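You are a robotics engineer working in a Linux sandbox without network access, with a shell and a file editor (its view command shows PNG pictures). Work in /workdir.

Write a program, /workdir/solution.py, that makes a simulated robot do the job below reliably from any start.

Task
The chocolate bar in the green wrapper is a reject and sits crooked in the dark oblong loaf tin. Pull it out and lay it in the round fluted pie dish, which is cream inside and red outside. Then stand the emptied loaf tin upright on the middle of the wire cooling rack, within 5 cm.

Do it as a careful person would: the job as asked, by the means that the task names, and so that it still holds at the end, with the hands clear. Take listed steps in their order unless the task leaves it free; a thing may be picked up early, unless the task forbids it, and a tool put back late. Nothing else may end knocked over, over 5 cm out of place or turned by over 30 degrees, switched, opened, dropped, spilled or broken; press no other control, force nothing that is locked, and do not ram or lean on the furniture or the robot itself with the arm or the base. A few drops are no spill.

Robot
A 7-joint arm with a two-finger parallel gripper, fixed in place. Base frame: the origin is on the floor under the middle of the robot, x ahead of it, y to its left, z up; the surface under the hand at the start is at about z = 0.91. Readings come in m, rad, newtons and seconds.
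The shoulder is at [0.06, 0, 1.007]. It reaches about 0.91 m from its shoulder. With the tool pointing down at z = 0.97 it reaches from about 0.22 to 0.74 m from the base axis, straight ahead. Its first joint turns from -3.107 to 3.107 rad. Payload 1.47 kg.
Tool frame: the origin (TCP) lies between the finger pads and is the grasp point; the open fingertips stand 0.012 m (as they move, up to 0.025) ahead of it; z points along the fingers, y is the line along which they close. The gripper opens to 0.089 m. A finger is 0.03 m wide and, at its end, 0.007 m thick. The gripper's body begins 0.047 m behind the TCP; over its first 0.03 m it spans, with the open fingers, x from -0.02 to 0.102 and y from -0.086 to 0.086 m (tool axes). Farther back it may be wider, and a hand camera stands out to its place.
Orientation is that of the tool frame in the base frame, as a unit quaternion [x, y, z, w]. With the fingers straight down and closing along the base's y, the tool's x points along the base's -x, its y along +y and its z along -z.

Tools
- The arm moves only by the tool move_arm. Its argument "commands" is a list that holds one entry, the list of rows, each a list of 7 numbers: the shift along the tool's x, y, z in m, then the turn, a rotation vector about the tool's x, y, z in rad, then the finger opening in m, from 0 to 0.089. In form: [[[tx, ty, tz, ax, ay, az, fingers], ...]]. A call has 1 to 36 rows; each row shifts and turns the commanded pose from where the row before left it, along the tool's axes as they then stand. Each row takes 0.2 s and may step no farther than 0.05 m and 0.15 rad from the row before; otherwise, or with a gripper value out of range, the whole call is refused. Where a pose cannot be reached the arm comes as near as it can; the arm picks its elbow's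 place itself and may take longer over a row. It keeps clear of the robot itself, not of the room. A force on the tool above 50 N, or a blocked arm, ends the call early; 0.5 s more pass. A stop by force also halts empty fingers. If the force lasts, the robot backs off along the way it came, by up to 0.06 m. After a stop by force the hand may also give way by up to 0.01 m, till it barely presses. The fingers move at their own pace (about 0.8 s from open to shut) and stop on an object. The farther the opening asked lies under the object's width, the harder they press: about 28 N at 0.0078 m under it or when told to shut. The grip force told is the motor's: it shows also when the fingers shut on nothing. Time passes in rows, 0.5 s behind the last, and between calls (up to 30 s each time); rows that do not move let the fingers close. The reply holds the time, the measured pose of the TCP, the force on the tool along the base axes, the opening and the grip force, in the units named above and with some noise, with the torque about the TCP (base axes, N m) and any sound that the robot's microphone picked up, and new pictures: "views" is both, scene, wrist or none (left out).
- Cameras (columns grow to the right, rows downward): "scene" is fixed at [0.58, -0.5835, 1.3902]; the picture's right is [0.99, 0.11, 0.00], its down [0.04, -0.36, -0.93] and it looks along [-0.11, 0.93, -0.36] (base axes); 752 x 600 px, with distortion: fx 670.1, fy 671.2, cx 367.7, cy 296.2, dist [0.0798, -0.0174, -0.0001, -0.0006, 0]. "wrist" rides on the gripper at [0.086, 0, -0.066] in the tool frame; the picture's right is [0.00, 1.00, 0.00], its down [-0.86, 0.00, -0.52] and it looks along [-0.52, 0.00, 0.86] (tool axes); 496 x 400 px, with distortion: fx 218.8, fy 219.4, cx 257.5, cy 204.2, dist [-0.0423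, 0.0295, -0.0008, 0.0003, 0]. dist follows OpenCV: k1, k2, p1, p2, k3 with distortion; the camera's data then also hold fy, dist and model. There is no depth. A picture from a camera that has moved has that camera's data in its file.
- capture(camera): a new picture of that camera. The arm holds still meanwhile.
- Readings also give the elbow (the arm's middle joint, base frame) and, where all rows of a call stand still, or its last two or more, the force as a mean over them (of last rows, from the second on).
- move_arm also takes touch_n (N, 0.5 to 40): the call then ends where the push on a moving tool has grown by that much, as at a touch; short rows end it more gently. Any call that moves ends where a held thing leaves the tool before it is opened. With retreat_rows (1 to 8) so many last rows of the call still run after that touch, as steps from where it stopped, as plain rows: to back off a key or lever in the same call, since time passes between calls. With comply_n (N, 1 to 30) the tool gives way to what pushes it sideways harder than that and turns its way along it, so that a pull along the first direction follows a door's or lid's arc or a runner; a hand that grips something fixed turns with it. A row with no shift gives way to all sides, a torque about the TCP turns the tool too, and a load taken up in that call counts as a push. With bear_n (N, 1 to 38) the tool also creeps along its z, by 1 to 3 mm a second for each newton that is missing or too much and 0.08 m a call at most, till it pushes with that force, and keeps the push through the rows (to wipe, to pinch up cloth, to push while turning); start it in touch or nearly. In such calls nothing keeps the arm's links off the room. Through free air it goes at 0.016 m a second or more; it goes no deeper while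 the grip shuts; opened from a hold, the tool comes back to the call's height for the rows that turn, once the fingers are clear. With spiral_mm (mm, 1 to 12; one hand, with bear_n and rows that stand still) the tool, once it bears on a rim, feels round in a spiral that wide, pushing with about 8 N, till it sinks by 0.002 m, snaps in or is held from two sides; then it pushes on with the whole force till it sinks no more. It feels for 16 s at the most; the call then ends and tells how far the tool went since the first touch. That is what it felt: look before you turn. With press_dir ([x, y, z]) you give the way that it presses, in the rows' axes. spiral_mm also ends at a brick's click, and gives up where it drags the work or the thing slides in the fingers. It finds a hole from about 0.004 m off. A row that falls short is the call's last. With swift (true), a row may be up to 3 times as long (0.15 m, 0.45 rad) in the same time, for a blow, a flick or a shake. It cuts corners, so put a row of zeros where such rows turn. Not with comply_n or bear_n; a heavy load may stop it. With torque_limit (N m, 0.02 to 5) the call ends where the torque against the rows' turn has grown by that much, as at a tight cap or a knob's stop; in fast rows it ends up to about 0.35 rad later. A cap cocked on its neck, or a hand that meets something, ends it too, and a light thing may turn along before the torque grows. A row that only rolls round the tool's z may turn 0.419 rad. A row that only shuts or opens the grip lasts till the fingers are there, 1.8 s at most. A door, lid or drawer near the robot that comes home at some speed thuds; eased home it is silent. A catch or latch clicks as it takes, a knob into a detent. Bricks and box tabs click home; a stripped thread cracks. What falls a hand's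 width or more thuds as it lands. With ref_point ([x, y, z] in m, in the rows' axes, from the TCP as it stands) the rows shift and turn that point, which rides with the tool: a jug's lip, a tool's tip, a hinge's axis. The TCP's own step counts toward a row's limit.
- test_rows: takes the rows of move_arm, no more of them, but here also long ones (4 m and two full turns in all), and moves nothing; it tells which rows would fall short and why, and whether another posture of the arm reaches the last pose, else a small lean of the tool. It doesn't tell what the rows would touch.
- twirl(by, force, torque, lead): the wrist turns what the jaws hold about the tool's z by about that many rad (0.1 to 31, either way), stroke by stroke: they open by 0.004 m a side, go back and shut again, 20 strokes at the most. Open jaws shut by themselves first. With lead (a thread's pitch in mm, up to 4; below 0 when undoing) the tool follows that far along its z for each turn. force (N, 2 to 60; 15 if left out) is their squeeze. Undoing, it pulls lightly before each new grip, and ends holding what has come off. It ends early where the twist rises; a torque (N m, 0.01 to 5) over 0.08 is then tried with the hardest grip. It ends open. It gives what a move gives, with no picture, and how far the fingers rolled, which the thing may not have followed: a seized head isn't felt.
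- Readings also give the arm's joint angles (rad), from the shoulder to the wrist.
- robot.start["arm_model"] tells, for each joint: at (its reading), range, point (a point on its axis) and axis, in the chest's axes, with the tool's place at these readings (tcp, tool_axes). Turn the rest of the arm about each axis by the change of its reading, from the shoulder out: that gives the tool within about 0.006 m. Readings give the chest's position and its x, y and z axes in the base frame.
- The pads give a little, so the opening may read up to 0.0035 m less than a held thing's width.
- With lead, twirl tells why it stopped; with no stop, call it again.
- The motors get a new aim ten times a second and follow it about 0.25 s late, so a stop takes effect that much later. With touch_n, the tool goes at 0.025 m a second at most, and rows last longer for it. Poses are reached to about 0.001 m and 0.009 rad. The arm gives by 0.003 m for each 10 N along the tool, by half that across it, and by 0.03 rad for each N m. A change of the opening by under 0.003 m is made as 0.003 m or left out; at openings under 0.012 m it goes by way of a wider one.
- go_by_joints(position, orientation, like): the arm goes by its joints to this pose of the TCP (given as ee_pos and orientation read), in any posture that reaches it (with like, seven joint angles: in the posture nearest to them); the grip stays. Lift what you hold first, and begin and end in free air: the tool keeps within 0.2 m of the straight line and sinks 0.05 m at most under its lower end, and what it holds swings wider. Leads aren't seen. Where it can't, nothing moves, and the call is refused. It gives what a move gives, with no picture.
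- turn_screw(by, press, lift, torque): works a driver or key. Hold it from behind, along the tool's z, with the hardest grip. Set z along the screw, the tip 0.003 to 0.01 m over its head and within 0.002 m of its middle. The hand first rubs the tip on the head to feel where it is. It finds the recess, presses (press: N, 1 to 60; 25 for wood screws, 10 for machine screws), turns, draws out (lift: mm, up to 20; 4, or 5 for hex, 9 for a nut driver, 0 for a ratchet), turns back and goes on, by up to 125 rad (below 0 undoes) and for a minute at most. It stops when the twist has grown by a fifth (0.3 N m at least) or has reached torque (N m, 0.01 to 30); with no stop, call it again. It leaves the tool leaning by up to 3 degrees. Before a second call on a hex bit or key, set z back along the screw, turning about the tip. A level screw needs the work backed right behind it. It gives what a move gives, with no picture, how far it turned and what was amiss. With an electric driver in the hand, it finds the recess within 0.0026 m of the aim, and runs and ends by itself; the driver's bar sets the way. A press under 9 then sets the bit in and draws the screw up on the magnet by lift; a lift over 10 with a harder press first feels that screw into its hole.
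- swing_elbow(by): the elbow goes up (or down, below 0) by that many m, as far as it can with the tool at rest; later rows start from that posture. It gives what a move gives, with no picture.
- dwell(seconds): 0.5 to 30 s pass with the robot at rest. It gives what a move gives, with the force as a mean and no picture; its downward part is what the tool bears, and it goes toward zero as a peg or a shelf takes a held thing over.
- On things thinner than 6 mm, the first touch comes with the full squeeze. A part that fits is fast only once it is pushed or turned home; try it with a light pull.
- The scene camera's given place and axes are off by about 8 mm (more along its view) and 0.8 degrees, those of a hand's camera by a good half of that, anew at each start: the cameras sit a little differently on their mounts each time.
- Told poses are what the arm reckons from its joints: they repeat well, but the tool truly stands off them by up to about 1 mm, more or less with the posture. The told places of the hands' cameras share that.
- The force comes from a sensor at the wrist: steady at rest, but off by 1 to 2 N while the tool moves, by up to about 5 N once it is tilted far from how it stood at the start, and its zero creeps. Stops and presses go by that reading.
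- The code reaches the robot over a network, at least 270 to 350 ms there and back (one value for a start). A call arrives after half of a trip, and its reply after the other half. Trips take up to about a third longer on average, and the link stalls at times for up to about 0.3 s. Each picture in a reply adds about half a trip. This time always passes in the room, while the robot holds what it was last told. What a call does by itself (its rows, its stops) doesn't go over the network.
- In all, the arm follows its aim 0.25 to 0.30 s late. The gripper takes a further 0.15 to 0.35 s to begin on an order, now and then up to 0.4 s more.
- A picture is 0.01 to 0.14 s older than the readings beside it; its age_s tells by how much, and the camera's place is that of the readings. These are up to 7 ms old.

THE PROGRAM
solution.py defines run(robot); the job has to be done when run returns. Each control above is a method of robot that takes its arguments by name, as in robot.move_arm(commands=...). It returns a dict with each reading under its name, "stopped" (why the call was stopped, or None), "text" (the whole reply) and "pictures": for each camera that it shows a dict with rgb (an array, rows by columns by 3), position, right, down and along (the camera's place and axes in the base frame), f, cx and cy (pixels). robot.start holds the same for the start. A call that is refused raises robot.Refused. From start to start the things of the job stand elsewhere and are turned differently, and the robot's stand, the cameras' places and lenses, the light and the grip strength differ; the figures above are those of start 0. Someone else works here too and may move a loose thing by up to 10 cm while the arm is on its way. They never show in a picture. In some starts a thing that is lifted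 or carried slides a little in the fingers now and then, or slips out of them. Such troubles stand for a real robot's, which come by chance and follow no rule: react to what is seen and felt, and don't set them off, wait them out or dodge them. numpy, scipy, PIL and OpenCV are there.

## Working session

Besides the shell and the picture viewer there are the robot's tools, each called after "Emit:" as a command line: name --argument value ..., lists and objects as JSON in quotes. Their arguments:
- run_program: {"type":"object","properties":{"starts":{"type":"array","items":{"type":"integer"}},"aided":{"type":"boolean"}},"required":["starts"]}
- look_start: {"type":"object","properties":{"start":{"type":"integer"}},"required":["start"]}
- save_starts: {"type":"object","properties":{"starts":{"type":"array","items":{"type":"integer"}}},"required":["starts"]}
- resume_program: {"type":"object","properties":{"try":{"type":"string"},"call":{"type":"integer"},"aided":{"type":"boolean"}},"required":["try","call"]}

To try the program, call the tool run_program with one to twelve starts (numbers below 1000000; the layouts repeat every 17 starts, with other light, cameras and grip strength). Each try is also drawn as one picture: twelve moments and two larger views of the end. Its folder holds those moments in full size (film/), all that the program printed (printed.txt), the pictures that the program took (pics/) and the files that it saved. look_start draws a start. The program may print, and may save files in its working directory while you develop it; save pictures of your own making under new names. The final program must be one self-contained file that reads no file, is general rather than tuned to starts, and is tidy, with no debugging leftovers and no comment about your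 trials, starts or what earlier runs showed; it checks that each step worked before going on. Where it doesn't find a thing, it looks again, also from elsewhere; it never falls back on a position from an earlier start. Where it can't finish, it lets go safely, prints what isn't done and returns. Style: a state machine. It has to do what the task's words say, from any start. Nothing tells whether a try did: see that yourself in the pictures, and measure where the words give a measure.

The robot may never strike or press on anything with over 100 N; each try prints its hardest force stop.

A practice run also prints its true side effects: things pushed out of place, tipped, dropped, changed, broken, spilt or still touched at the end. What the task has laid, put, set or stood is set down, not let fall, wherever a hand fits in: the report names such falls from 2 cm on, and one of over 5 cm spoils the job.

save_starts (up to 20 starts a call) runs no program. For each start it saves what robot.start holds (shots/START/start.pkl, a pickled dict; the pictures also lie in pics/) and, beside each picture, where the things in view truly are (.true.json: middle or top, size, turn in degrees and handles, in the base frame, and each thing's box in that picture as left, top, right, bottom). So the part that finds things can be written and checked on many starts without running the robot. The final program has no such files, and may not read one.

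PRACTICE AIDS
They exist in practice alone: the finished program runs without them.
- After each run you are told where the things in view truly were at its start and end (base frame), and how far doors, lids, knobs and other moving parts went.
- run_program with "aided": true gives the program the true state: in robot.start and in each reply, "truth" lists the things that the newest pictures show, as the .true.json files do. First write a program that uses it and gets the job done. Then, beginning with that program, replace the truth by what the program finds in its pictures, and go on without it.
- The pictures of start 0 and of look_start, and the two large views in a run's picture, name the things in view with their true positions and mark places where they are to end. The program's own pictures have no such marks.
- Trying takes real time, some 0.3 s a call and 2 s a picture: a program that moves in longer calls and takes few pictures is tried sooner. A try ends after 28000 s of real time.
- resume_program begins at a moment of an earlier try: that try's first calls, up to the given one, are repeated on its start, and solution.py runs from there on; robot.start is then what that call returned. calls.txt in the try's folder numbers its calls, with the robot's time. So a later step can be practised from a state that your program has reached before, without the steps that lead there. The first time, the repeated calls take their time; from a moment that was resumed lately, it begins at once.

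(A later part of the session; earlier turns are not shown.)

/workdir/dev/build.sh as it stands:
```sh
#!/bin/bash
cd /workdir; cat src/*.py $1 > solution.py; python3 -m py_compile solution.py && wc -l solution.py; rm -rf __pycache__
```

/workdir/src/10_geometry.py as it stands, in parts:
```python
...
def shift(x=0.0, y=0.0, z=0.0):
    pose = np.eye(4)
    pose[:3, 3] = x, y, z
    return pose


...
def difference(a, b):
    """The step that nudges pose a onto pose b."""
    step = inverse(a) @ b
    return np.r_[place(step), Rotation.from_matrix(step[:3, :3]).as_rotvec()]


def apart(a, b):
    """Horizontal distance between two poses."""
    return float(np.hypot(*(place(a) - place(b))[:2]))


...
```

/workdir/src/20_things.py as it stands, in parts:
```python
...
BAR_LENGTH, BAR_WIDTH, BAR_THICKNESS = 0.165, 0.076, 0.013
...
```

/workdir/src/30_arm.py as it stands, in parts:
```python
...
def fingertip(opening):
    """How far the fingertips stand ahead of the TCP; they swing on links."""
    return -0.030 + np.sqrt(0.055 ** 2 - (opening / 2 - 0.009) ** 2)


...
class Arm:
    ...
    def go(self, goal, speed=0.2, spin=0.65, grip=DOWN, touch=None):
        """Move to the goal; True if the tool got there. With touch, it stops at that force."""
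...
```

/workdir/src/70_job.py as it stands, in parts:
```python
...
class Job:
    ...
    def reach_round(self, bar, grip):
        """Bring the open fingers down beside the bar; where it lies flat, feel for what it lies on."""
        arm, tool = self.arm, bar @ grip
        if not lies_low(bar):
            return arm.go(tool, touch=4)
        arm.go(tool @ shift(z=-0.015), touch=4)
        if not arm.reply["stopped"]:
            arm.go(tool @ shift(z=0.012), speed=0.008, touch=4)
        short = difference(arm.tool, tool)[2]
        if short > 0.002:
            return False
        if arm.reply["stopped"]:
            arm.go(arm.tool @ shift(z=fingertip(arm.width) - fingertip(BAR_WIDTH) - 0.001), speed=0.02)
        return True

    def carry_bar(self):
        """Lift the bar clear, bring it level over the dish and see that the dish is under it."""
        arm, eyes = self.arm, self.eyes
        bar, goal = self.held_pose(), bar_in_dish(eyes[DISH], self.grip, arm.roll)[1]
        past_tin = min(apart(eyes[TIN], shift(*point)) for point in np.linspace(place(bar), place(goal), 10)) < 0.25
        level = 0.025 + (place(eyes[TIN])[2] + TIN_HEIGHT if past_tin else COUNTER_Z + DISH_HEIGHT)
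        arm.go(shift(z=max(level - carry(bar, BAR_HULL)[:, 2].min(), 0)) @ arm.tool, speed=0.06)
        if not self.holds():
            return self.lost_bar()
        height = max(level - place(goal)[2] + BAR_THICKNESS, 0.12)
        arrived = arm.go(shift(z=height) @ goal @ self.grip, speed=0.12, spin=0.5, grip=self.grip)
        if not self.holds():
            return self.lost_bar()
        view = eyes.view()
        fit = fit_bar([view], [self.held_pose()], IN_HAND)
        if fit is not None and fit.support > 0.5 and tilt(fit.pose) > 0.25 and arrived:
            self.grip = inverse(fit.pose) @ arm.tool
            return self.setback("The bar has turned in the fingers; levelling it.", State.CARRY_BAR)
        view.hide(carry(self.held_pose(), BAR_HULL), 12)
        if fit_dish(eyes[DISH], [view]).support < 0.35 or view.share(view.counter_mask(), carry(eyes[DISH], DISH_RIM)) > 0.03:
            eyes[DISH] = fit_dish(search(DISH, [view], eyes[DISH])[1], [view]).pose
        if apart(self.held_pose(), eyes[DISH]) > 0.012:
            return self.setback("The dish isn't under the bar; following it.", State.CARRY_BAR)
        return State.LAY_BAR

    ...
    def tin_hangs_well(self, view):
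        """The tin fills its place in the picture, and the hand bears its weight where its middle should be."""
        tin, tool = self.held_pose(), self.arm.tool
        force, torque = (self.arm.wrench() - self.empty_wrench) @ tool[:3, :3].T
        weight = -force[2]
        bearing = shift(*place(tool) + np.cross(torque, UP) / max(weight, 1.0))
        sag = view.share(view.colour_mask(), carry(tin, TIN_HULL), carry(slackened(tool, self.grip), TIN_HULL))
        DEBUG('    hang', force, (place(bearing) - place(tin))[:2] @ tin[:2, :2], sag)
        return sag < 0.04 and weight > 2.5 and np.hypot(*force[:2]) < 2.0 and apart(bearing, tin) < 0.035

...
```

```bash
cd /workdir && cat src/40_sight.py
```

```text
# ---------------------------------------------------------------------------------------------
# Seeing
# ---------------------------------------------------------------------------------------------

MOUNT_ERROR = np.array([0.005, 0.005, 0.008, 0.009, 0.009, 0.009])
UPRIGHT = np.array([1.0, 1.0, 0.0, 0.0, 0.0, 1.0])      # how freely a fit may shift and turn a thing
LEVEL = np.array([1.0, 1.0, 1.0, 0.0, 0.0, 1.0])
LOOSE = np.array([1.0, 1.0, 1.0, 1.0, 1.0, 1.0])
IN_HAND = np.array([0.01, 0.0, 0.005, 0.0, 0.3, 0.0])
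MAP_RANGE, MAP_CELL = 1.1, 0.005
MAP_AXIS = np.arange(-MAP_RANGE, MAP_RANGE + MAP_CELL / 2, MAP_CELL)


def disc(diameter):
    diameter = int(diameter) | 1
    return cv2.getStructuringElement(cv2.MORPH_ELLIPSE, (diameter, diameter))


def sample(image, pixels):
    """The image's values at these pixels (an array of x, y pairs); 0 outside it."""
    pixels = np.clip(pixels, -1e4, 1e4).astype(np.float32)
    grid = pixels.reshape(len(pixels), -1, 2)
    return cv2.remap(image.astype(np.float32), grid, None, cv2.INTER_LINEAR).reshape(pixels.shape[:-1])


def sides(polygon):
    """Outward normals and offsets of the sides of a convex polygon from cv2.convexHull."""
    edges = np.roll(polygon, -1, axis=0) - polygon
    normals = np.c_[edges[:, 1], -edges[:, 0]] / np.maximum(np.hypot(*edges.T), 1e-9)[:, None]
    return normals, (normals * polygon).sum(axis=1)


def beyond(polygon, pixels):
    """How far each pixel lies outside the convex polygon; below 0 inside."""
    normals, offsets = sides(polygon)
    return (pixels @ normals.T - offsets).max(axis=1)


class View:
    """An undistorted picture with its colour measures and its camera's pose.

    `mount` is the correction of the camera's told pose, shared by all views of that camera.
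    """

    def __init__(self, picture, mount):
        self.mount = mount
        self.told = shift(*picture["position"])
        self.told[:3, :3] = np.c_[picture["right"], picture["down"], picture["along"]]
        self.focal = np.array([picture["f"], picture.get("fy", picture["f"])])
        self.centre = np.array([picture["cx"], picture["cy"]])
        lens = np.array([[self.focal[0], 0, self.centre[0]], [0, self.focal[1], self.centre[1]], [0, 0, 1]])
        rgb = np.asarray(picture["rgb"], np.float32)
        grid, _ = cv2.initUndistortRectifyMap(lens, np.asarray(picture.get("dist", np.zeros(5)), float), None,
                                              lens, rgb.shape[1::-1], cv2.CV_32FC2)
        self.free = np.all((grid > 2) & (grid < np.array(rgb.shape[1::-1]) - 3), axis=2)
        rgb = cv2.remap(cv2.GaussianBlur(rgb, (0, 0), 0.6), grid, None, cv2.INTER_LINEAR,
                        borderMode=cv2.BORDER_REPLICATE)
        red, green, blue = np.moveaxis(np.log(rgb + 8), 2, 0)
        grey = (np.abs(blue - red - 0.05) < 0.15) & (np.abs(red - green) < 0.1) & (green < 4.9)
        if grey.any():
            red, blue = red - np.median((red - green)[grey]), blue - np.median((blue - green)[grey])
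        self.light = green
        self.blueness = blue - red
        self.redness = red - green
        self.greenness = np.minimum(green - blue, green - red + 0.35)

    @property
    def pose(self):
        return nudged(self.told, self.mount)

    def project(self, points):
        local = carry(inverse(self.pose), points)
        return local[:, :2] / np.maximum(local[:, 2:], 0.01) * self.focal + self.centre

    def ray(self, pixel):
        direction = self.pose[:3, :3] @ np.r_[(pixel - self.centre) / self.focal, 1]
        return direction / np.linalg.norm(direction)

    def outline(self, points):
        pixels = self.project(points)
        return pixels[cv2.convexHull(pixels.astype(np.float32), returnPoints=False)[:, 0]]

    def silhouette(self, points, margin=0):
        """A mask of the points' convex hull, grown (or shrunk) by a margin in pixels."""
        mask = np.zeros(self.free.shape, np.uint8)
        cv2.fillConvexPoly(mask, np.round(self.outline(points)).astype(np.int32), 1)
        return (cv2.dilate if margin > 0 else cv2.erode)(mask, disc(2 * abs(margin))) > 0

    def hide(self, points, margin):
        self.free &= ~self.silhouette(points, margin)

    def hide_hand(self, tool, opening):
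        for low, high in finger_boxes(opening) + [PALM_BOX]:
            self.hide(carry(tool, corners(low, high)), 10)

    def share(self, mask, *shapes):
        """How much the mask covers of the visible area that lies within all of these shapes."""
        inside = np.all([self.free] + [self.silhouette(points, -6) for points in shapes], axis=0)
        return (mask & inside).sum() / max(inside.sum(), 1)

    def counter_mask(self):
        return cv2.blur(self.blueness, (3, 3)) > 0.24

    def colour_mask(self):
        """What is too blue, red or brown to be the tin."""
        return np.abs(cv2.blur(self.blueness, (3, 3))) > 0.24

    def counter_light(self):
        counter = self.counter_mask() & self.free
        return np.percentile(self.light[counter if counter.sum() > 500 else self.free], 60)

    def bar_mask(self):
        """The green wrapper: the largest cluster of green that lies at working height within reach."""
        greenish = (self.greenness > 0.25) & self.free
        green = cv2.morphologyEx((greenish & (self.redness < -0.3)).astype(np.uint8), cv2.MORPH_OPEN, disc(3))
        count, labels = cv2.connectedComponents(cv2.dilate(green, disc(25)))
        clusters = [(labels == label) & (green > 0) for label in range(1, count)]
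        for cluster in sorted(clusters, key=np.sum, reverse=True):
            spot = self.spot(np.argwhere(cluster).mean(axis=0)[::-1], COUNTER_Z + 0.04)
            if cluster.sum() >= 60 and spot is not None and np.hypot(*spot[:2]) < MAP_RANGE:
                _, parts = cv2.connectedComponents(greenish.astype(np.uint8))
                near = cv2.dilate(cluster.astype(np.uint8), disc(15)) > 0
                return np.isin(parts, np.unique(parts[cluster])) & near
        return None

    def spot(self, pixel, z):
        """Where the pixel's ray meets this level, or None."""
        origin, direction = place(self.pose), self.ray(pixel)
        return origin + direction * (z - origin[2]) / direction[2] if direction[2] < -0.05 else None

    def from_above(self, image, z):
        """The image laid on this level: a map with rows along y and columns along x, 0 where unseen."""
        x, y = np.meshgrid(MAP_AXIS, MAP_AXIS)
        points = np.c_[x.ravel(), y.ravel(), np.full(x.size, z)]
        ahead = carry(inverse(self.pose), points)[:, 2] > 0.02
        pixels = np.where(ahead[:, None], self.project(points), -10)
        return sample(image * self.free, pixels.reshape(*x.shape, 2))


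# Coarse search: evidence for a thing is laid on the level of its rim, and its footprint is slid over it.

def wire_evidence(view):
    """Toward +1 among thin grey lines on the blue counter, toward -1 on the bare counter, 0 elsewhere."""
    pitch = WIRE_PITCH * view.focal[0] / max(place(view.pose)[2] - COUNTER_Z - RACK_HEIGHT, 0.1)
    ground = cv2.morphologyEx(view.blueness, cv2.MORPH_CLOSE, disc(max(5, 0.7 * pitch)))
    blue = (cv2.erode(ground, disc(3)) > 0.15) & view.free
    window = (int(1.3 * pitch) | 1,) * 2
    density = cv2.blur((ground - view.blueness) * blue, window) / np.maximum(cv2.blur(1.0 * blue, window), 0.3)
    return blue * np.clip(density / (0.008 * min(pitch, 7) / 1.4) - 1, -0.7, 0.7) / 0.7


def footprint(rim, yaw, inset, outset):
    """A filter that averages over the part of the plane between these distances outside the turned rim."""
    half = int((np.hypot(*rim[:, :2].T).max() + outset) / MAP_CELL) + 2
    axis = np.arange(-half, half + 1) * MAP_CELL
    distance = beyond(carry(turn(z=yaw), rim)[:, :2], np.stack(np.meshgrid(axis, axis), axis=-1).reshape(-1, 2))
    weights = np.clip(np.minimum(distance - inset, outset - distance) / MAP_CELL + 0.5, 0, 1)
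    return (weights / weights.sum()).reshape(len(axis), -1).astype(np.float32)


def search(kind, views, near=None, ruled_out=()):
    """(score, rough pose) where the views speak best for a thing of this kind; with `near`, around that pose."""
    foot = COUNTER_Z if near is None else place(near)[2]
    inner, outer = np.clip(sum(np.array([view.from_above(image, foot + kind.rim[0, 2]) for image in kind.evidence(view)])
                               for view in views), -1, 1)
    x, y = np.meshgrid(MAP_AXIS, MAP_AXIS)
    penalty = np.where(np.abs(np.hypot(x - SHOULDER[0], y) - 0.55) < 0.35, 0.0, np.inf)
    for pose in ruled_out:
        penalty[np.hypot(x - pose[0, 3], y - pose[1, 3]) < 0.08] = np.inf
    if near is not None:
        distance = np.hypot(x - near[0, 3], y - near[1, 3])
        penalty += np.where(distance < 0.2, 0.1 * distance, np.inf)

    def best_at(yaw):
        score = (cv2.filter2D(inner, -1, footprint(kind.rim, yaw, -1.0, 0.0), borderType=cv2.BORDER_CONSTANT)
                 + cv2.filter2D(outer, -1, footprint(kind.rim, yaw, 0.0, 0.025), borderType=cv2.BORDER_CONSTANT)
                 ) / 2 - penalty
        cell = np.unravel_index(np.argmax(score), score.shape)
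        return float(score[cell]), x[cell], y[cell], yaw

    yaws = [0.0]
    if kind.oblong:
        yaws = max(map(best_at, np.radians(np.arange(0, 180, 9))))[3] + np.radians([-4, -2, 0, 2, 4])
    score, best_x, best_y, yaw = max(map(best_at, yaws))
    return score, standing(best_x, best_y, foot, yaw)


def tin_evidence(view):
    """The tin is dark grey, perhaps with the bar in it; the counter around it is blue even through the rack."""
    blue = np.clip((cv2.GaussianBlur(view.blueness, (0, 0), 2) - 0.11) / 0.07, -1, 1)
    unlike = (blue < 0) & ((view.light > view.counter_light() + 0.8) | (view.redness > 0.1) | (view.blueness < -0.15))
    return np.where(view.greenness > 0.25, 1.0, np.where(unlike, -0.5, -blue)), np.where(unlike, 0.2, blue)


def dish_evidence(view):
    """The dish is pale, perhaps with the bar in it, and has red or the blue counter around it."""
    pale = (view.light > view.counter_light() + 0.3) & (view.blueness < 0.1) & (view.redness < 0.2)
    green, ground = view.greenness > 0.25, view.counter_mask() | (view.redness > 0.5)
    return np.where(green, 0.5, np.where(pale, 1.0, -1.0)), np.where(ground, 1.0, np.where(pale, -1.0, 0.2))


def rack_evidence(view):
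    wires = wire_evidence(view)
    return wires, -wires


# `evidence(view)` gives two images: how well each pixel suits the thing's inside, and its surroundings.
Kind = namedtuple("Kind", "name rim oblong evidence least_score distance")
TIN = Kind("loaf tin", TIN_RIM, True, tin_evidence, 0.35, 0.30)
DISH = Kind("pie dish", DISH_RIM, False, dish_evidence, 0.25, 0.35)
RACK = Kind("cooling rack", RACK_RIM, True, rack_evidence, 0.2, 0.40)


# Fine fits: a shape's outline is drawn onto edges in the pictures.

Fit = namedtuple("Fit", "pose support points")


def edges_near(view, outline, outside, reach, contrast):
    """(edge pixels, number of places searched): where the `outside` image rises across the outline."""
    normals, offsets = sides(outline)
    pixels = resampled(outline, 3.0)
    pixels = pixels[sample(view.free, pixels) > 0.99]
    if not len(pixels):
        return pixels, 0
    normals = normals[(pixels @ normals.T - offsets).argmax(axis=1)]
    steps = np.arange(-reach - 3, reach + 3.1, 0.5)
    lines = pixels[:, None] + steps[:, None] * normals[:, None]
    tangents = normals[:, None, ::-1] * [-1, 1]
    profile = sum(sample(outside, lines + aside * tangents) for aside in (-1, 0, 1)) / 3
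    seen = sample(view.free, lines) > 0.99
    rise = cv2.GaussianBlur(profile, (9, 1), 1.5)
    rise = np.where(seen[:, 6:] & seen[:, :-6], rise[:, 6:] - rise[:, :-6], 0)
    steps = steps[3:-3]
    peak = np.argmax((rise * (1 - 0.4 * np.abs(steps) / reach))[:, 1:-1], axis=1) + 1
    before, top, after = (rise[np.arange(len(peak)), peak + k] for k in (-1, 0, 1))
    fine = np.clip(0.5 * (after - before) / np.maximum(2 * top - before - after, 1e-6), -1, 1)
    found = pixels + (steps[peak] + 0.5 * fine)[:, None] * normals
    return found[top > contrast], len(pixels)


def softened(misses, scale):
    """Residuals whose squares give a Cauchy loss."""
    return scale * np.sign(misses) * np.sqrt(np.log1p((misses / scale) ** 2))


def settle(shape, pose, freedom, views, pixels, scale, mount=None):
    """(pose, cost) that lays the shape's outline on each view's pixels.

    With `mount`, that camera correction is fitted too and is changed in place.
    """
    free = np.flatnonzero(freedom)

    def posed(values):
        step = np.zeros(6)
        step[free] = values[:len(free)]
        if mount is not None:
            mount[:] = values[len(free):]
        return nudged(pose, step)

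    def residuals(values):
        points = carry(posed(values), shape)
        parts = [softened(beyond(view.outline(points), found), scale) for view, found in zip(views, pixels)]
        parts.append(values[:len(free)] / freedom[free])
        if mount is not None:
            parts.append(2 * mount / MOUNT_ERROR)
        return np.concatenate(parts)

    def slopes(values):
        base = residuals(values)
        return np.stack([(residuals(values + 2e-5 * unit) - base) / 2e-5 for unit in np.eye(len(values))], axis=1)

    first = np.r_[np.zeros(len(free)), [] if mount is None else mount]
    result = least_squares(residuals, first, slopes, x_scale="jac", max_nfev=30, ftol=1e-4)
    return posed(result.x), result.cost


def fit_edges(shape, pose, freedom, views, outside, contrast, mount=None, reaches=(12, 6, 3, 3)):
    """Fit the shape to the edges where `outside(view)` rises; support is the share of outline that agrees."""
    for reach in reaches:
        searches = [edges_near(view, view.outline(carry(pose, shape)), outside(view), reach, contrast) for view in views]
        pixels = [found for found, _ in searches]
        if sum(map(len, pixels)) < 15:
            return Fit(pose, 0.0, 0)
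        pose, _ = settle(shape, pose, freedom, views, pixels, reach / 3, mount)
    agreeing = [int((np.abs(beyond(view.outline(carry(pose, shape)), found)) < 1.5 + 0.3 / distance_to(view, pose)).sum())
                for view, found in zip(views, pixels)]
    support = min(count / max(searched, 1) for count, (_, searched) in zip(agreeing, searches))
    return Fit(pose, support, sum(agreeing))


def distance_to(view, pose):
    return np.linalg.norm(place(view.pose) - place(pose))


def fit_tin(pose, views, freedom=UPRIGHT, mount=None):
    def colour(view):
        return cv2.morphologyEx(np.clip(np.abs(view.blueness), 0, 0.45), cv2.MORPH_CLOSE, disc(5))
    return fit_edges(TIN_HULL, pose, freedom, views, colour, 0.07, mount)


def fit_dish(pose, views):
    return fit_edges(DISH_RIM, pose, UPRIGHT * [1, 1, 1, 1, 1, 0], views, lambda view: -view.light, 0.25)


def bar_boundary(view):
    """Pixels along the wrapper's convex outline, without those where something of ours cuts it off."""
    mask = view.bar_mask()
    if mask is None:
        return None
    hull = cv2.convexHull(np.argwhere(mask)[:, ::-1].astype(np.float32))[:, 0].astype(float)
    pixels = resampled(hull, max(cv2.arcLength(hull.astype(np.float32), True) / 120, 1.0))
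    pixels = pixels[sample(cv2.erode(view.free.astype(np.uint8), disc(7)), pixels) > 0.99]
    touching = sample(cv2.dilate(mask.astype(np.uint8), disc(9)), pixels) > 0.5 if len(pixels) else []
    return pixels[touching] if np.sum(touching) >= 20 else None


def fit_bar(views, guesses, freedom=LOOSE):
    """The best fit of the bar to the wrapper's outline in all views, begun from each guess."""
    pixels = [bar_boundary(view) for view in views]
    if any(found is None for found in pixels):
        return None
    tries = [settle(BAR_HULL, guess, freedom, views, pixels, 6.0) for guess in guesses]
    tries = [settle(BAR_HULL, pose, freedom, views, pixels, 1.5) for pose, _ in sorted(tries, key=lambda t: t[1])[:4]]
    pose, _ = min(tries, key=lambda attempt: attempt[1])
    agreeing = [np.abs(beyond(view.outline(carry(pose, BAR_HULL)), found)) < 1.0 + 0.35 / distance_to(view, pose)
                for view, found in zip(views, pixels)]
    if pose[2, 2] < 0:
        pose = pose @ DOWN
    return Fit(pose, min(np.mean(part) for part in agreeing), sum(map(np.sum, agreeing)))


def fit_resting_bar(views, guesses):
    """Like fit_bar, but a bar that is low and about level is taken to lie flat, and not under the counter."""
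    fit = fit_bar(views, guesses)
    if fit is not None and lies_low(fit.pose) and tilt(fit.pose) < 0.2:
        flat = fit_bar(views, [standing(*place(fit.pose), heading(fit.pose))], LEVEL)
        if flat.support > fit.support - 0.1:
            flat.pose[2, 3] = max(flat.pose[2, 3], COUNTER_Z + BAR_THICKNESS / 2)
            return flat
    return fit


def lies_low(bar):
    return place(bar)[2] < COUNTER_Z + 0.03


def spot_bar(view):
    """The bar's rough place as a pose, or None."""
    mask = view.bar_mask()
    return None if mask is None else shift(*view.spot(np.argwhere(mask).mean(axis=0)[::-1], COUNTER_Z + 0.04))


def bar_guesses(spot):
    """Ways in which the bar may lie at this spot: flat, leaning or on its edge."""
    return [spot @ turn(z=yaw) @ turn(y=slope) @ turn(x=bank) for yaw in np.radians([0, 45, 90, 135])
            for slope, bank in [(0, 0), (0.6, 0), (-0.6, 0), (0, 0.9), (0, -0.9)]]
```

```bash
cd /workdir && cat src/50_plans.py src/60_eyes.py
```

```text
# ---------------------------------------------------------------------------------------------
# Choosing poses. A grip is the tool's pose in the frame of the thing that it holds.
# ---------------------------------------------------------------------------------------------

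VIEW_PITCH = 0.27           # the part of the wrist picture that the fingers leave free is centred here
BAR_STANDOFF, TIN_STANDOFF = 0.075, 0.07
TIN_OPENING = 0.045
TIN_GRIP_LEAN, TIN_GRIP_DEPTH = np.radians(23), 0.013


def cheapest(options):
    """The choice of least cost among (cost, choice) pairs; None if none is possible."""
    cost, choice = min(options, key=lambda option: option[0], default=(np.inf, None))
    return choice if np.isfinite(cost) else None


def sighting(target, distance, slant, spin):
    """The tool's pose when the wrist camera looks at the target from above, slanting away from the robot."""
    sight = shift(*target) @ turn(z=azimuth(target)) @ turn(y=-slant) @ turn(z=-spin) @ shift(z=distance)
    return sight @ DOWN @ turn(y=VIEW_PITCH) @ shift(*-CAMERA_PLACE)


def viewpoint(target, distance, wanted_roll):
    """The most nearly plumb view of the target that the arm takes with ease."""
    options = []
    for slant, spin in itertools.product(np.radians([0, 8, 16, 24, 32, 40, 50]), np.linspace(-2.4, 2.4, 17)):
        tool = sighting(target, distance, slant, spin)
        options.append((strain(tool) + 3 * slant + abs(spin - wanted_roll), tool))
    return cheapest(options)


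def lookout(bearing, side):
    """A high pose near the robot from which the wrist camera overlooks the counter in this direction."""
    target = np.r_[SHOULDER[:2] + 0.52 * np.array([np.cos(bearing), np.sin(bearing)]), COUNTER_Z]
    return sighting(target, 0.46, 0.35, side * np.pi / 2)


def bar_in_dish(dish, grip, present_roll):
    """(cost, pose) of the best way to lay the bar, held with this grip, flat in the dish."""
    options = []
    for spin in np.linspace(-np.pi, np.pi, 24, endpoint=False):
        bar = standing(*place(dish) + (DISH_FLOOR + BAR_THICKNESS / 2) * UP, azimuth(place(dish)) + spin)
        tool = bar @ grip
        options.append((strain(tool, 0.06) + 0.15 * abs(roll(tool) - present_roll), bar))
    cost, bar = min(options, key=lambda option: option[0])
    if clearance(bar @ grip, BODY_BOXES, carry(dish, DISH_SKIN)) < 0.008:
        cost = np.inf
    return cost, bar


def bar_grip(bar, dish, obstacles):
    """(grip, opening) across the bar's width with which it can be both taken and laid down."""
    options = []
    for side, slant, along in itertools.product((0, np.pi), np.radians([0, 10, 20, 30, 40]),
                                                (0, 0.02, -0.02, 0.04, -0.04)):
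        attitude = turn(z=side) @ DOWN @ turn(y=slant)
        lowest = fingertip(BAR_WIDTH) * np.cos(slant) + FINGER_WIDTH / 2 * np.sin(slant)
        for beyond, opening in itertools.product((0.008, 0.003, -0.002, -0.005), (OPEN, BAR_WIDTH + 0.007)):
            grip = shift(along, 0, lowest - BAR_THICKNESS / 2 - beyond) @ attitude
            tool = bar @ grip
            cost = (strain(tool) + strain(shift(z=0.05) @ tool, 0.0) + 1.5 * slant + tilt(tool @ DOWN) + 25 * abs(along)
                    + 120 * (0.008 - beyond) + 150 * (OPEN - opening))
            options.append((cost, grip, opening))
    best = (np.inf, None)
    for cost, grip, opening in sorted(options, key=lambda option: option[0]):
        if cost >= best[0]:
            break
        tool = bar @ grip
        if (tilt(tool @ DOWN) > 0.9 or spare_reach(tool @ shift(z=-BAR_STANDOFF)) < 0
                or clearance(tool, BODY_BOXES, obstacles) < 0.01):
            continue
        gap = min([clearance(tool, finger_boxes(BAR_WIDTH), obstacles)]
                  + [clearance(tool @ shift(z=-back), finger_boxes(opening), obstacles) for back in (0, 0.02, 0.045)])
        if gap >= 0.001:
            cost += 150 * max(0.006 - gap, 0) + bar_in_dish(dish, grip, roll(tool))[0]
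            best = min(best, (cost, (grip, opening)), key=lambda option: option[0])
    return best[1]


def tin_on_rack(rack, grip, present_roll):
    """(cost, pose) of the best way to stand the tin, held with this grip, on the rack's middle."""
    options = []
    for end, skew in itertools.product((0, np.pi), np.radians(np.arange(-90, 90, 15))):
        tin = rack @ standing(0, 0, RACK_HEIGHT, end + skew)
        tool = tin @ grip
        options.append((strain(tool, 0.06) + 0.4 * abs(roll(tool) - present_roll) + abs(skew), tin))
    return min(options, key=lambda option: option[0])


def tin_grip(tin, rack, obstacles):
    """A pinch on the middle of a long wall.

    The hand leans outward so far that its outer fingertip props the wall below the flange;
    the tin then hangs level instead of swinging about the flange.
    """
    options = []
    for wall, side in itertools.product((0, np.pi), repeat=2):
        grip = (turn(z=wall) @ shift(0, (TIN_WIDTH - TIN_FLANGE) / 2, TIN_HEIGHT - 0.002)
                @ turn(x=-TIN_GRIP_LEAN) @ turn(z=side) @ DOWN @ shift(z=TIN_GRIP_DEPTH))
        tool = tin @ grip
        gap = clearance(tool, finger_boxes(TIN_OPENING) + BODY_BOXES, obstacles)
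        cost = strain(tool) + strain(tool @ shift(z=-TIN_STANDOFF)) + tin_on_rack(rack, grip, roll(tool))[0]
        options.append((cost + 200 * max(0.02 - gap, 0) if gap > 0.002 else np.inf, grip))
    return cheapest(options)




def slackened(tool, grip):
    """The held tin's pose after as much sliding out and swinging about the flange as does no harm."""
    side = np.sign(place(grip)[1])
    flange = shift(0, side * TIN_WIDTH / 2, TIN_HEIGHT)
    return tool @ shift(z=0.02) @ inverse(grip) @ flange @ turn(x=side * 0.1) @ inverse(flange)


# ---------------------------------------------------------------------------------------------
# Finding things with the wrist camera
# ---------------------------------------------------------------------------------------------

SURVEYS = np.radians([-45, 0, 45]), np.radians([-80, -50, -20, 20, 50, 80])
BAR_DISTANCE = 0.26


class Eyes:
    """Takes the camera to things and remembers where they were last seen."""

    def __init__(self, arm):
        self.arm = arm
        self.home = azimuth(place(arm.tool))
        self.mount = np.zeros(6)
        self.poses = {}
        self.rack_located = False
        self.bar = None
        self.bar_views = []

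    def __getitem__(self, kind):
        return self.poses[kind.name]

    def __setitem__(self, kind, pose):
        self.poses[kind.name] = pose

    def view(self):
        view = View(self.arm.picture("wrist"), self.mount)
        view.hide_hand(self.arm.tool, self.arm.width)
        return view

    def look(self, target, distance, wanted_roll=None):
        point = np.r_[place(target)[:2], COUNTER_Z + 0.04]
        goal = viewpoint(point, distance, self.arm.roll if wanted_roll is None else wanted_roll)
        if goal is not None:
            self.arm.travel(goal)
        return self.view()

    def survey(self, bearings):
        views, side = [], 1 if self.arm.roll > 0 else -1
        for bearing in bearings:
            self.arm.travel(lookout(self.home + bearing, side))
            views.append(self.view())
        return views

    def recognise(self, kind, view):
        """The thing's pose if this view shows it near its last place, else None."""
        score, pose = search(kind, [view], self[kind])
        if score < kind.least_score:
            return None
        if kind is RACK:
            return pose
        fit = fit_dish(pose, [view]) if kind is DISH else self.fit_resting_tin(pose, view)
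        return fit.pose if fit.support > 0.45 else None

    def fit_resting_tin(self, rough, view):
        """Fit the tin as it stands on the counter, on the rack, or aslant on the rack's edge."""
        pose = standing(*place(rough)[:2], COUNTER_Z, heading(rough))
        if self.rack_located:
            rim = carry(self[RACK], RACK_RIM)[:, :2]
            if beyond(rim, place(pose)[None, :2])[0] < 0:
                return fit_tin(shift(z=RACK_HEIGHT) @ pose, [view])
            if beyond(rim, carry(pose, tin_wall(0))[:, :2]).min() < 0:
                return fit_tin(shift(z=RACK_HEIGHT / 2) @ pose, [view], LOOSE)
        return fit_tin(pose, [view])

    def close_in(self, kind):
        """Look at the thing's last place, and again until it is in the middle of the view."""
        for _ in range(3):
            aim = self[kind]
            view = self.look(aim, kind.distance)
            pose = self.recognise(kind, view)
            self[kind] = search(kind, [view], aim)[1] if pose is None else pose
            if apart(self[kind], aim) < 0.05:
                break
        return pose is not None

    def find(self, kind):
        """Locate the tin, the dish or the rack; where it isn't, search the whole counter."""
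        ruled_out = []
        while not self.close_in(kind):
            if len(ruled_out) == 3:
                return False
            self[kind] = search(kind, self.survey(SURVEYS[1]), ruled_out=ruled_out)[1]
            ruled_out.append(self[kind])
        self.rack_located |= kind is RACK
        return True

    def calibrate(self, rolls):
        """Fit the wrist camera's mount together with the tin, seen with the hand rolled several ways."""
        views = [self.look(self[TIN], TIN.distance, wanted_roll) for wanted_roll in rolls]
        fit = fit_tin(fit_tin(self[TIN], views, mount=self.mount).pose, views, mount=self.mount)
        if fit.support < 0.45:
            self.mount[:] = 0
            return False
        self[TIN] = fit.pose
        return True

    def bar_clues(self):
        """Places where the bar may be, from ever wider searches."""
        yield self.bar
        yield spot_bar(View(self.arm.picture("scene"), np.zeros(6)))
        for bearings in SURVEYS:
            yield from map(spot_bar, self.survey(bearings))

    def find_bar(self):
        """Locate the bar from two viewpoints, side by side."""
        for clue in self.bar_clues():
            spot = None if clue is None else spot_bar(self.look(clue, BAR_DISTANCE))
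            if spot is None:
                continue
            views = [self.view() if apart(spot, clue) < 0.05 else self.look(spot, BAR_DISTANCE)]
            self.arm.go(min((self.arm.tool @ shift(y=step) for step in (-0.07, 0.07)), key=lambda tool: -spare_reach(tool)))
            views.append(self.view())
            fit = fit_resting_bar(views, bar_guesses(spot))
            if fit is not None and fit.support > 0.5:
                self.bar, self.bar_views = fit.pose, views
                return True
        return False
```

```bash
cd /workdir && python3 - <<'E'
import re
p='src/70_job.py'; s=open(p).read()
s=s.replace("return sag < 0.04 and weight > 2.5 and np.hypot(*force[:2]) < 2.0 and apart(bearing, tin) < 0.035","return sag < 0.055 and weight > 2.5 and np.hypot(*force[:2]) < 2.0 and apart(bearing, tin) < 0.042")
old=s[s.index("        arm.go(tool @ shift(z=-0.015), touch=4)"):s.index("    def carry_bar")]
new='''        arm.go(tool @ shift(z=-0.015), touch=4)
        floor = tool @ shift(z=0.012)
        if not arm.reply["stopped"]:
            arm.go(floor, speed=0.008, touch=4)
        if difference(arm.tool, tool)[2] > 0.002:
            return False
        if difference(arm.tool, floor)[2] > 0.002:
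            arm.go(arm.tool @ shift(z=fingertip(arm.width) - fingertip(BAR_WIDTH) - 0.001), speed=0.02)
        return True

'''
s=s.replace(old,new)
open(p,'w').write(s)
E
dev/build.sh dev/shim.py; ls; ls runs 2>/dev/null | tail
```

```text
1278 solution.py
dev
pics
runs
shots
solution.py
src
start0
007_start136
007_start137
007_start144
007_start146
008_start144
008_start154
008_start155
008_start156
008_start157
008_start158
```

Emit:
run_program --starts '[159,160,161,162,163,164,165,166,167,168,169,170]'

```text
start 159: the program ran to its end; ended at 173 s after 97 calls; force stops 0; side effects: none; picture: runs/009_start159/film.png
truly, at the start (base frame, m): chocolate bar middle [0.34, 0.381, 0.964], turned -45.0 degrees; pie dish top [0.277, 0.679, 0.917], turned 58.0 degrees; loaf tin middle [0.325, 0.396, 0.945], turned 45.0 degrees; rack top [0.573, 0.234, 0.928], turned -45.0 degrees; cooling rack middle [0.573, 0.234, 0.919], turned -45.0 degrees
truly, at the end (base frame, m): chocolate bar middle [0.277, 0.68, 0.924], turned -93.0 degrees; pie dish top [0.277, 0.679, 0.917], turned 58.0 degrees; loaf tin middle [0.57, 0.236, 0.963], turned -47.0 degrees; pie dish middle [0.277, 0.679, 0.932], turned 58.0 degrees; cooker-side drawer middle [0.195, 0.52, 0.771], slid to 0.0 (shut 0.0, open 0.38)
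truly, parts that move: corner drawer slides from 0 (shut) to 380 (open) mm: 0 at the start, 0 to 0 on the way, 0 at the end; cooker-side drawer slides from 0 (shut) to 380 (open) mm: 0 at the start, 0 to 0 on the way, 0 at the end; cooker oven dial turns from 0 (shut) to 260 (open) degrees: 0 at the start, 0 to 0 on the way, 0 at the end
Done: the bar lies in the dish and the tin stands on the middle of the rack.

start 160: the program ran to its end; ended at 183 s after 103 calls; force stops 0; side effects: none; picture: runs/009_start160/film.png
truly, at the start (base frame, m): chocolate bar middle [0.305, 0.416, 0.964], turned -45.0 degrees; pie dish top [0.16, 0.631, 0.917], turned -47.0 degrees; loaf tin middle [0.29, 0.431, 0.945], turned 45.0 degrees; rack top [0.622, 0.257, 0.928], turned 128.0 degrees; pie dish middle [0.16, 0.631, 0.932], turned -47.0 degrees; cooling rack middle [0.622, 0.257, 0.919], turned 128.0 degrees
truly, at the end (base frame, m): chocolate bar middle [0.161, 0.63, 0.924], turned -39.0 degrees; pie dish top [0.16, 0.631, 0.917], turned -47.0 degrees; loaf tin middle [0.622, 0.262, 0.963], turned -52.0 degrees; pie dish middle [0.16, 0.631, 0.932], turned -47.0 degrees; cooker-side drawer middle [0.159, 0.555, 0.771], slid to 0.0 (shut 0.0, open 0.38)
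truly, parts that move: microwave power dial turns from -60 (shut) to 60 (open) degrees: 60 at the start, 60 to 60 on the way, 60 at the end; corner drawer slides from 0 (shut) to 380 (open) mm: 0 at the start, 0 to 0 on the way, 0 at the end; cooker-side drawer slides from 0 (shut) to 380 (open) mm: 0 at the start, 0 to 0 on the way, 0 at the end; cooker oven dial turns from 0 (shut) to 260 (open) degrees: 0 at the start, 0 to 0 on the way, 0 at the end; microwave timer dial turns from 0 (shut) to 270 (open) degrees: 0 at the start, 0 to 0 on the way, 0 at the end; cooker front right knob turns from 180 (shut) to 0 (open) degrees: 180 at the start, 180 to 180 on the way, 180 at the end
Done: the bar lies in the dish and the tin stands on the middle of the rack.

start 161: the program ran to its end; ended at 173 s after 95 calls; force stops 0; side effects: none; picture: runs/009_start161/film.png
truly, at the start (base frame, m): chocolate bar middle [0.466, -0.022, 0.964], turned -90.0 degrees; pie dish top [0.51, 0.258, 0.917], turned 0.0 degrees; loaf tin middle [0.467, 0.0, 0.945], turned 0.0 degrees; rack top [0.429, -0.239, 0.928], turned -1.0 degrees; cooling rack middle [0.429, -0.239, 0.919], turned -1.0 degrees; corner drawer middle [0.455, -0.185, 0.77], slid to 0.0 (shut 0.0, open 0.38)
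truly, at the end (base frame, m): chocolate bar middle [0.51, 0.256, 0.924], turned -75.0 degrees; pie dish top [0.51, 0.258, 0.917], turned 0.0 degrees; loaf tin middle [0.432, -0.24, 0.963], turned 0.0 degrees; pie dish middle [0.51, 0.258, 0.932], turned 0.0 degrees; cooker-side drawer middle [0.456, 0.18, 0.771], slid to 0.0 (shut 0.0, open 0.38)
truly, parts that move: corner drawer slides from 0 (shut) to 380 (open) mm: 0 at the start, 0 to 0 on the way, 0 at the end; cooker-side drawer slides from 0 (shut) to 380 (open) mm: 0 at the start, 0 to 0 on the way, 0 at the end; cooker oven dial turns from 0 (shut) to 260 (open) degrees: 0 at the start, 0 to 0 on the way, 0 at the end; cooker front right knob turns from 180 (shut) to 0 (open) degrees: 180 at the start, 180 to 180 on the way, 180 at the end; microwave timer dial turns from 0 (shut) to 270 (open) degrees: 0 at the start, 0 to 0 on the way, 0 at the end
Done: the bar lies in the dish and the tin stands on the middle of the rack.

start 162: the program ran to its end; ended at 182 s after 97 calls; force stops 0; side effects: none; picture: runs/009_start162/film.png
truly, at the start (base frame, m): chocolate bar middle [0.34, 0.381, 0.964], turned -45.0 degrees; pie dish top [0.248, 0.644, 0.917], turned 50.0 degrees; loaf tin middle [0.325, 0.396, 0.945], turned 45.0 degrees; rack top [0.573, 0.234, 0.928], turned -45.0 degrees; cooling rack middle [0.573, 0.234, 0.919], turned -45.0 degrees; pie dish middle [0.248, 0.644, 0.932], turned 50.0 degrees; cooker-side drawer middle [0.195, 0.52, 0.771], slid to 0.0 (shut 0.0, open 0.38)
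truly, at the end (base frame, m): chocolate bar middle [0.249, 0.645, 0.924], turned -46.0 degrees; pie dish top [0.248, 0.644, 0.917], turned 50.0 degrees; loaf tin middle [0.571, 0.235, 0.963], turned -45.0 degrees; pie dish middle [0.248, 0.644, 0.932], turned 50.0 degrees; cooker-side drawer middle [0.195, 0.52, 0.771], slid to 0.0 (shut 0.0, open 0.38); cooker oven dial middle [-0.102, 0.594, 0.857], turned to 0.0 degrees (shut 0.0, open 260.0)
truly, parts that move: cooker-side drawer slides from 0 (shut) to 380 (open) mm: 0 at the start, 0 to 0 on the way, 0 at the end; corner drawer slides from 0 (shut) to 380 (open) mm: 0 at the start, 0 to 0 on the way, 0 at the end; cooker oven dial turns from 0 (shut) to 260 (open) degrees: 0 at the start, 0 to 0 on the way, 0 at the end
Done: the bar lies in the dish and the tin stands on the middle of the rack.

start 163: the program ran to its end; ended at 237 s after 128 calls; force stops 0; side effects: none; picture: runs/009_start163/film.png
truly, at the start (base frame, m): chocolate bar middle [0.21, 0.338, 0.964], turned -141.0 degrees; pie dish top [0.305, 0.61, 0.917], turned 134.0 degrees; loaf tin middle [0.227, 0.351, 0.945], turned -51.0 degrees; rack top [0.643, 0.233, 0.928], turned -45.0 degrees; pie dish middle [0.305, 0.61, 0.932], turned 134.0 degrees
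truly, at the end (base frame, m): chocolate bar middle [0.306, 0.612, 0.924], turned -127.0 degrees; pie dish top [0.305, 0.61, 0.917], turned 134.0 degrees; loaf tin middle [0.644, 0.241, 0.963], turned -45.0 degrees; pie dish middle [0.305, 0.61, 0.932], turned 134.0 degrees; cooker-side drawer middle [0.266, 0.52, 0.771], slid to 0.0 (shut 0.0, open 0.38); cooker oven dial middle [-0.031, 0.594, 0.857], turned to 0.0 degrees (shut 0.0, open 260.0)
truly, parts that move: cooker-side drawer slides from 0 (shut) to 380 (open) mm: 0 at the start, 0 to 0 on the way, 0 at the end; cooker oven dial turns from 0 (shut) to 260 (open) degrees: 0 at the start, 0 to 0 on the way, 0 at the end; corner drawer slides from 0 (shut) to 380 (open) mm: 0 at the start, 0 to 0 on the way, 0 at the end
The bar slipped out of the fingers; looking for it.
Done: the bar lies in the dish and the tin stands on the middle of the rack.

start 164: the program ran to its end; ended at 315 s after 161 calls; force stops 0; side effects: none; picture: runs/009_start164/film.png
truly, at the start (base frame, m): chocolate bar middle [0.352, 0.35, 0.964], turned -42.0 degrees; pie dish top [0.212, 0.594, 0.917], turned -45.0 degrees; loaf tin middle [0.336, 0.364, 0.945], turned 48.0 degrees; rack top [0.525, 0.222, 0.928], turned 48.0 degrees; pie dish middle [0.212, 0.594, 0.932], turned -45.0 degrees; cooker oven dial middle [-0.066, 0.63, 0.857], turned to 0.0 degrees (shut 0.0, open 260.0); cooker-side drawer middle [0.23, 0.555, 0.771], slid to 0.0 (shut 0.0, open 0.38)
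truly, at the end (base frame, m): chocolate bar middle [0.215, 0.594, 0.924], turned -29.0 degrees; pie dish top [0.212, 0.594, 0.917], turned -45.0 degrees; loaf tin middle [0.528, 0.221, 0.963], turned 49.0 degrees; pie dish middle [0.212, 0.594, 0.932], turned -45.0 degrees; cooker-side drawer middle [0.23, 0.555, 0.771], slid to 0.0 (shut 0.0, open 0.38)
truly, parts that move: cooker oven dial turns from 0 (shut) to 260 (open) degrees: 0 at the start, 0 to 0 on the way, 0 at the end; cooker-side drawer slides from 0 (shut) to 380 (open) mm: 0 at the start, 0 to 0 on the way, 0 at the end; corner drawer slides from 0 (shut) to 380 (open) mm: 0 at the start, 0 to 0 on the way, 0 at the end; cooker front right knob turns from 180 (shut) to 0 (open) degrees: 180 at the start, 180 to 180 on the way, 180 at the end; microwave timer dial turns from 0 (shut) to 270 (open) degrees: 0 at the start, 0 to 0 on the way, 0 at the end; microwave power dial turns from -60 (shut) to 60 (open) degrees: 60 at the start, 60 to 60 on the way, 60 at the end
The bar slipped out of the fingers; looking for it.
The tin doesn't hang level and free; setting it down.
The tin doesn't hang level and free; setting it down.
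Done: the bar lies in the dish and the tin stands on the middle of the rack.

start 165: the program ran to its end; ended at 219 s after 114 calls; force stops 0; side effects: none; picture: runs/009_start165/film.png
truly, at the start (base frame, m): chocolate bar middle [0.317, 0.412, 0.964], turned 145.0 degrees; pie dish top [0.188, 0.586, 0.917], turned -130.0 degrees; loaf tin middle [0.334, 0.4, 0.945], turned -125.0 degrees; rack top [0.62, 0.226, 0.928], turned -47.0 degrees; pie dish middle [0.188, 0.586, 0.932], turned -130.0 degrees; cooker-side drawer middle [0.195, 0.52, 0.771], slid to 0.0 (shut 0.0, open 0.38); cooker oven dial middle [-0.102, 0.594, 0.857], turned to 0.0 degrees (shut 0.0, open 260.0)
truly, at the end (base frame, m): chocolate bar middle [0.188, 0.586, 0.924], turned -176.0 degrees; pie dish top [0.188, 0.586, 0.917], turned -130.0 degrees; loaf tin middle [0.623, 0.226, 0.963], turned 133.0 degrees; pie dish middle [0.188, 0.586, 0.932], turned -130.0 degrees; cooker-side drawer middle [0.195, 0.52, 0.771], slid to 0.0 (shut 0.0, open 0.38); cooker oven dial middle [-0.102, 0.594, 0.857], turned to 0.0 degrees (shut 0.0, open 260.0)
truly, parts that move: cooker-side drawer slides from 0 (shut) to 380 (open) mm: 0 at the start, 0 to 0 on the way, 0 at the end; cooker oven dial turns from 0 (shut) to 260 (open) degrees: 0 at the start, 0 to 0 on the way, 0 at the end; corner drawer slides from 0 (shut) to 380 (open) mm: 0 at the start, 0 to 0 on the way, 0 at the end; cooker front right knob turns from 180 (shut) to 0 (open) degrees: 180 at the start, 180 to 180 on the way, 180 at the end; microwave power dial turns from -60 (shut) to 60 (open) degrees: 60 at the start, 60 to 60 on the way, 60 at the end
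The tin isn't where it was; looking again.
Done: the bar lies in the dish and the tin stands on the middle of the rack.

start 166: the program ran to its end; ended at 184 s after 100 calls; force stops 0; side effects: none; picture: runs/009_start166/film.png
truly, at the start (base frame, m): chocolate bar middle [0.421, 0.404, 0.964], turned -55.0 degrees; pie dish top [0.299, 0.646, 0.917], turned 136.0 degrees; loaf tin middle [0.409, 0.422, 0.945], turned 35.0 degrees; rack top [0.677, 0.19, 0.928], turned -43.0 degrees; corner drawer middle [0.488, 0.227, 0.77], slid to 0.0 (shut 0.0, open 0.38); cooling rack middle [0.677, 0.19, 0.919], turned -43.0 degrees
truly, at the end (base frame, m): chocolate bar middle [0.297, 0.644, 0.924], turned -65.0 degrees; pie dish top [0.299, 0.646, 0.917], turned 136.0 degrees; loaf tin middle [0.674, 0.19, 0.963], turned -45.0 degrees; pie dish middle [0.299, 0.646, 0.932], turned 136.0 degrees; cooker-side drawer middle [0.23, 0.485, 0.771], slid to 0.0 (shut 0.0, open 0.38)
truly, parts that move: corner drawer slides from 0 (shut) to 380 (open) mm: 0 at the start, 0 to 0 on the way, 0 at the end; cooker-side drawer slides from 0 (shut) to 380 (open) mm: 0 at the start, 0 to 0 on the way, 0 at the end; cooker oven dial turns from 0 (shut) to 260 (open) degrees: 0 at the start, 0 to 0 on the way, 0 at the end; microwave power dial turns from -60 (shut) to 60 (open) degrees: 60 at the start, 60 to 60 on the way, 60 at the end; microwave timer dial turns from 0 (shut) to 270 (open) degrees: 0 at the start, 0 to 0 on the way, 0 at the end
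The tin doesn't hang level and free; setting it down.
Done: the bar lies in the dish and the tin stands on the middle of the rack.

start 167: the program ran to its end; ended at 205 s after 108 calls; force stops 0; side effects: none; picture: runs/009_start167/film.png
truly, at the start (base frame, m): chocolate bar middle [0.305, 0.416, 0.964], turned -45.0 degrees; pie dish top [0.174, 0.646, 0.917], turned -132.0 degrees; loaf tin middle [0.29, 0.431, 0.945], turned 45.0 degrees; rack top [0.486, 0.271, 0.928], turned 51.0 degrees; cooling rack middle [0.486, 0.271, 0.919], turned 51.0 degrees; corner drawer middle [0.417, 0.297, 0.77], slid to 0.0 (shut 0.0, open 0.38)
truly, at the end (base frame, m): chocolate bar middle [0.175, 0.646, 0.924], turned -40.0 degrees; pie dish top [0.174, 0.646, 0.917], turned -132.0 degrees; loaf tin middle [0.486, 0.27, 0.963], turned 52.0 degrees; pie dish middle [0.174, 0.646, 0.932], turned -132.0 degrees; cooker-side drawer middle [0.159, 0.555, 0.771], slid to 0.0 (shut 0.0, open 0.38)
truly, parts that move: corner drawer slides from 0 (shut) to 380 (open) mm: 0 at the start, 0 to 0 on the way, 0 at the end; microwave power dial turns from -60 (shut) to 60 (open) degrees: 60 at the start, 60 to 60 on the way, 60 at the end; microwave timer dial turns from 0 (shut) to 270 (open) degrees: 0 at the start, 0 to 0 on the way, 0 at the end; cooker-side drawer slides from 0 (shut) to 380 (open) mm: 0 at the start, 0 to 0 on the way, 0 at the end; cooker oven dial turns from 0 (shut) to 260 (open) degrees: 0 at the start, 0 to 0 on the way, 0 at the end
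The tin isn't where it was; looking again.
Done: the bar lies in the dish and the tin stands on the middle of the rack.

start 168: the program ran to its end; ended at 200 s after 110 calls; force stops 0; side effects: none; picture: runs/009_start168/film.png
truly, at the start (base frame, m): chocolate bar middle [0.376, 0.416, 0.964], turned -45.0 degrees; pie dish top [0.121, 0.542, 0.917], turned 122.0 degrees; loaf tin middle [0.36, 0.431, 0.945], turned 45.0 degrees; rack top [0.563, 0.274, 0.928], turned -129.0 degrees; pie dish middle [0.121, 0.542, 0.932], turned 122.0 degrees
truly, at the end (base frame, m): chocolate bar middle [0.121, 0.544, 0.924], turned -36.0 degrees; pie dish top [0.121, 0.542, 0.917], turned 122.0 degrees; loaf tin middle [0.57, 0.282, 0.963], turned 35.0 degrees; pie dish middle [0.121, 0.542, 0.932], turned 122.0 degrees; cooker oven dial middle [-0.066, 0.63, 0.857], turned to 0.0 degrees (shut 0.0, open 260.0); cooker-side drawer middle [0.23, 0.556, 0.771], slid to 0.0 (shut 0.0, open 0.38)
truly, parts that move: corner drawer slides from 0 (shut) to 380 (open) mm: 0 at the start, 0 to 0 on the way, 0 at the end; cooker-side drawer slides from 0 (shut) to 380 (open) mm: 0 at the start, 0 to 0 on the way, 0 at the end; cooker oven dial turns from 0 (shut) to 260 (open) degrees: 0 at the start, 0 to 0 on the way, 0 at the end; cooker front right knob turns from 180 (shut) to 0 (open) degrees: 180 at the start, 180 to 180 on the way, 180 at the end; microwave timer dial turns from 0 (shut) to 270 (open) degrees: 0 at the start, 0 to 0 on the way, 0 at the end; microwave power dial turns from -60 (shut) to 60 (open) degrees: 60 at the start, 60 to 60 on the way, 60 at the end
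The tin isn't where it was; looking again.
Done: the bar lies in the dish and the tin stands on the middle of the rack.

start 169: the program ran to its end; ended at 190 s after 102 calls; force stops 0; side effects: none; picture: runs/009_start169/film.png
truly, at the start (base frame, m): chocolate bar middle [0.348, 0.375, 0.964], turned 131.0 degrees; pie dish top [0.282, 0.596, 0.917], turned -40.0 degrees; loaf tin middle [0.362, 0.359, 0.945], turned -139.0 degrees; rack top [0.696, 0.253, 0.928], turned -39.0 degrees; pie dish middle [0.282, 0.596, 0.932], turned -40.0 degrees; cooker-side drawer middle [0.266, 0.52, 0.771], slid to 0.0 (shut 0.0, open 0.38); corner drawer middle [0.523, 0.262, 0.77], slid to 0.0 (shut 0.0, open 0.38); cooling rack middle [0.696, 0.253, 0.919], turned -39.0 degrees
truly, at the end (base frame, m): chocolate bar middle [0.283, 0.597, 0.924], turned 176.0 degrees; pie dish top [0.282, 0.596, 0.917], turned -40.0 degrees; loaf tin middle [0.696, 0.257, 0.963], turned 140.0 degrees; pie dish middle [0.282, 0.596, 0.932], turned -40.0 degrees; cooker-side drawer middle [0.266, 0.52, 0.771], slid to 0.0 (shut 0.0, open 0.38)
truly, parts that move: cooker-side drawer slides from 0 (shut) to 380 (open) mm: 0 at the start, 0 to 0 on the way, 0 at the end; corner drawer slides from 0 (shut) to 380 (open) mm: 0 at the start, 0 to 0 on the way, 0 at the end; cooker oven dial turns from 0 (shut) to 260 (open) degrees: 0 at the start, 0 to 0 on the way, 0 at the end; cooker front right knob turns from 180 (shut) to 0 (open) degrees: 180 at the start, 180 to 180 on the way, 180 at the end
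The tin doesn't hang level and free; setting it down.
Done: the bar lies in the dish and the tin stands on the middle of the rack.

start 170: the program ran to its end; ended at 187 s after 100 calls; force stops 0; side effects: none; picture: runs/009_start170/film.png
truly, at the start (base frame, m): chocolate bar middle [0.293, 0.373, 0.964], turned 130.0 degrees; pie dish top [0.246, 0.68, 0.917], turned 138.0 degrees; loaf tin middle [0.307, 0.357, 0.945], turned -140.0 degrees; rack top [0.636, 0.243, 0.928], turned -42.0 degrees; pie dish middle [0.246, 0.68, 0.932], turned 138.0 degrees; cooker-side drawer middle [0.195, 0.52, 0.771], slid to 0.0 (shut 0.0, open 0.38)
truly, at the end (base frame, m): chocolate bar middle [0.245, 0.681, 0.924], turned -135.0 degrees; pie dish top [0.246, 0.68, 0.917], turned 138.0 degrees; loaf tin middle [0.631, 0.245, 0.963], turned 137.0 degrees; pie dish middle [0.246, 0.68, 0.932], turned 138.0 degrees; cooker-side drawer middle [0.195, 0.52, 0.771], slid to 0.0 (shut 0.0, open 0.38)
truly, parts that move: cooker-side drawer slides from 0 (shut) to 380 (open) mm: 0 at the start, 0 to 0 on the way, 0 at the end; corner drawer slides from 0 (shut) to 380 (open) mm: 0 at the start, 0 to 0 on the way, 0 at the end; cooker oven dial turns from 0 (shut) to 260 (open) degrees: 0 at the start, 0 to 0 on the way, 0 at the end; cooker front right knob turns from 180 (shut) to 0 (open) degrees: 180 at the start, 180 to 180 on the way, 180 at the end
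Done: the bar lies in the dish and the tin stands on the middle of the rack.
```

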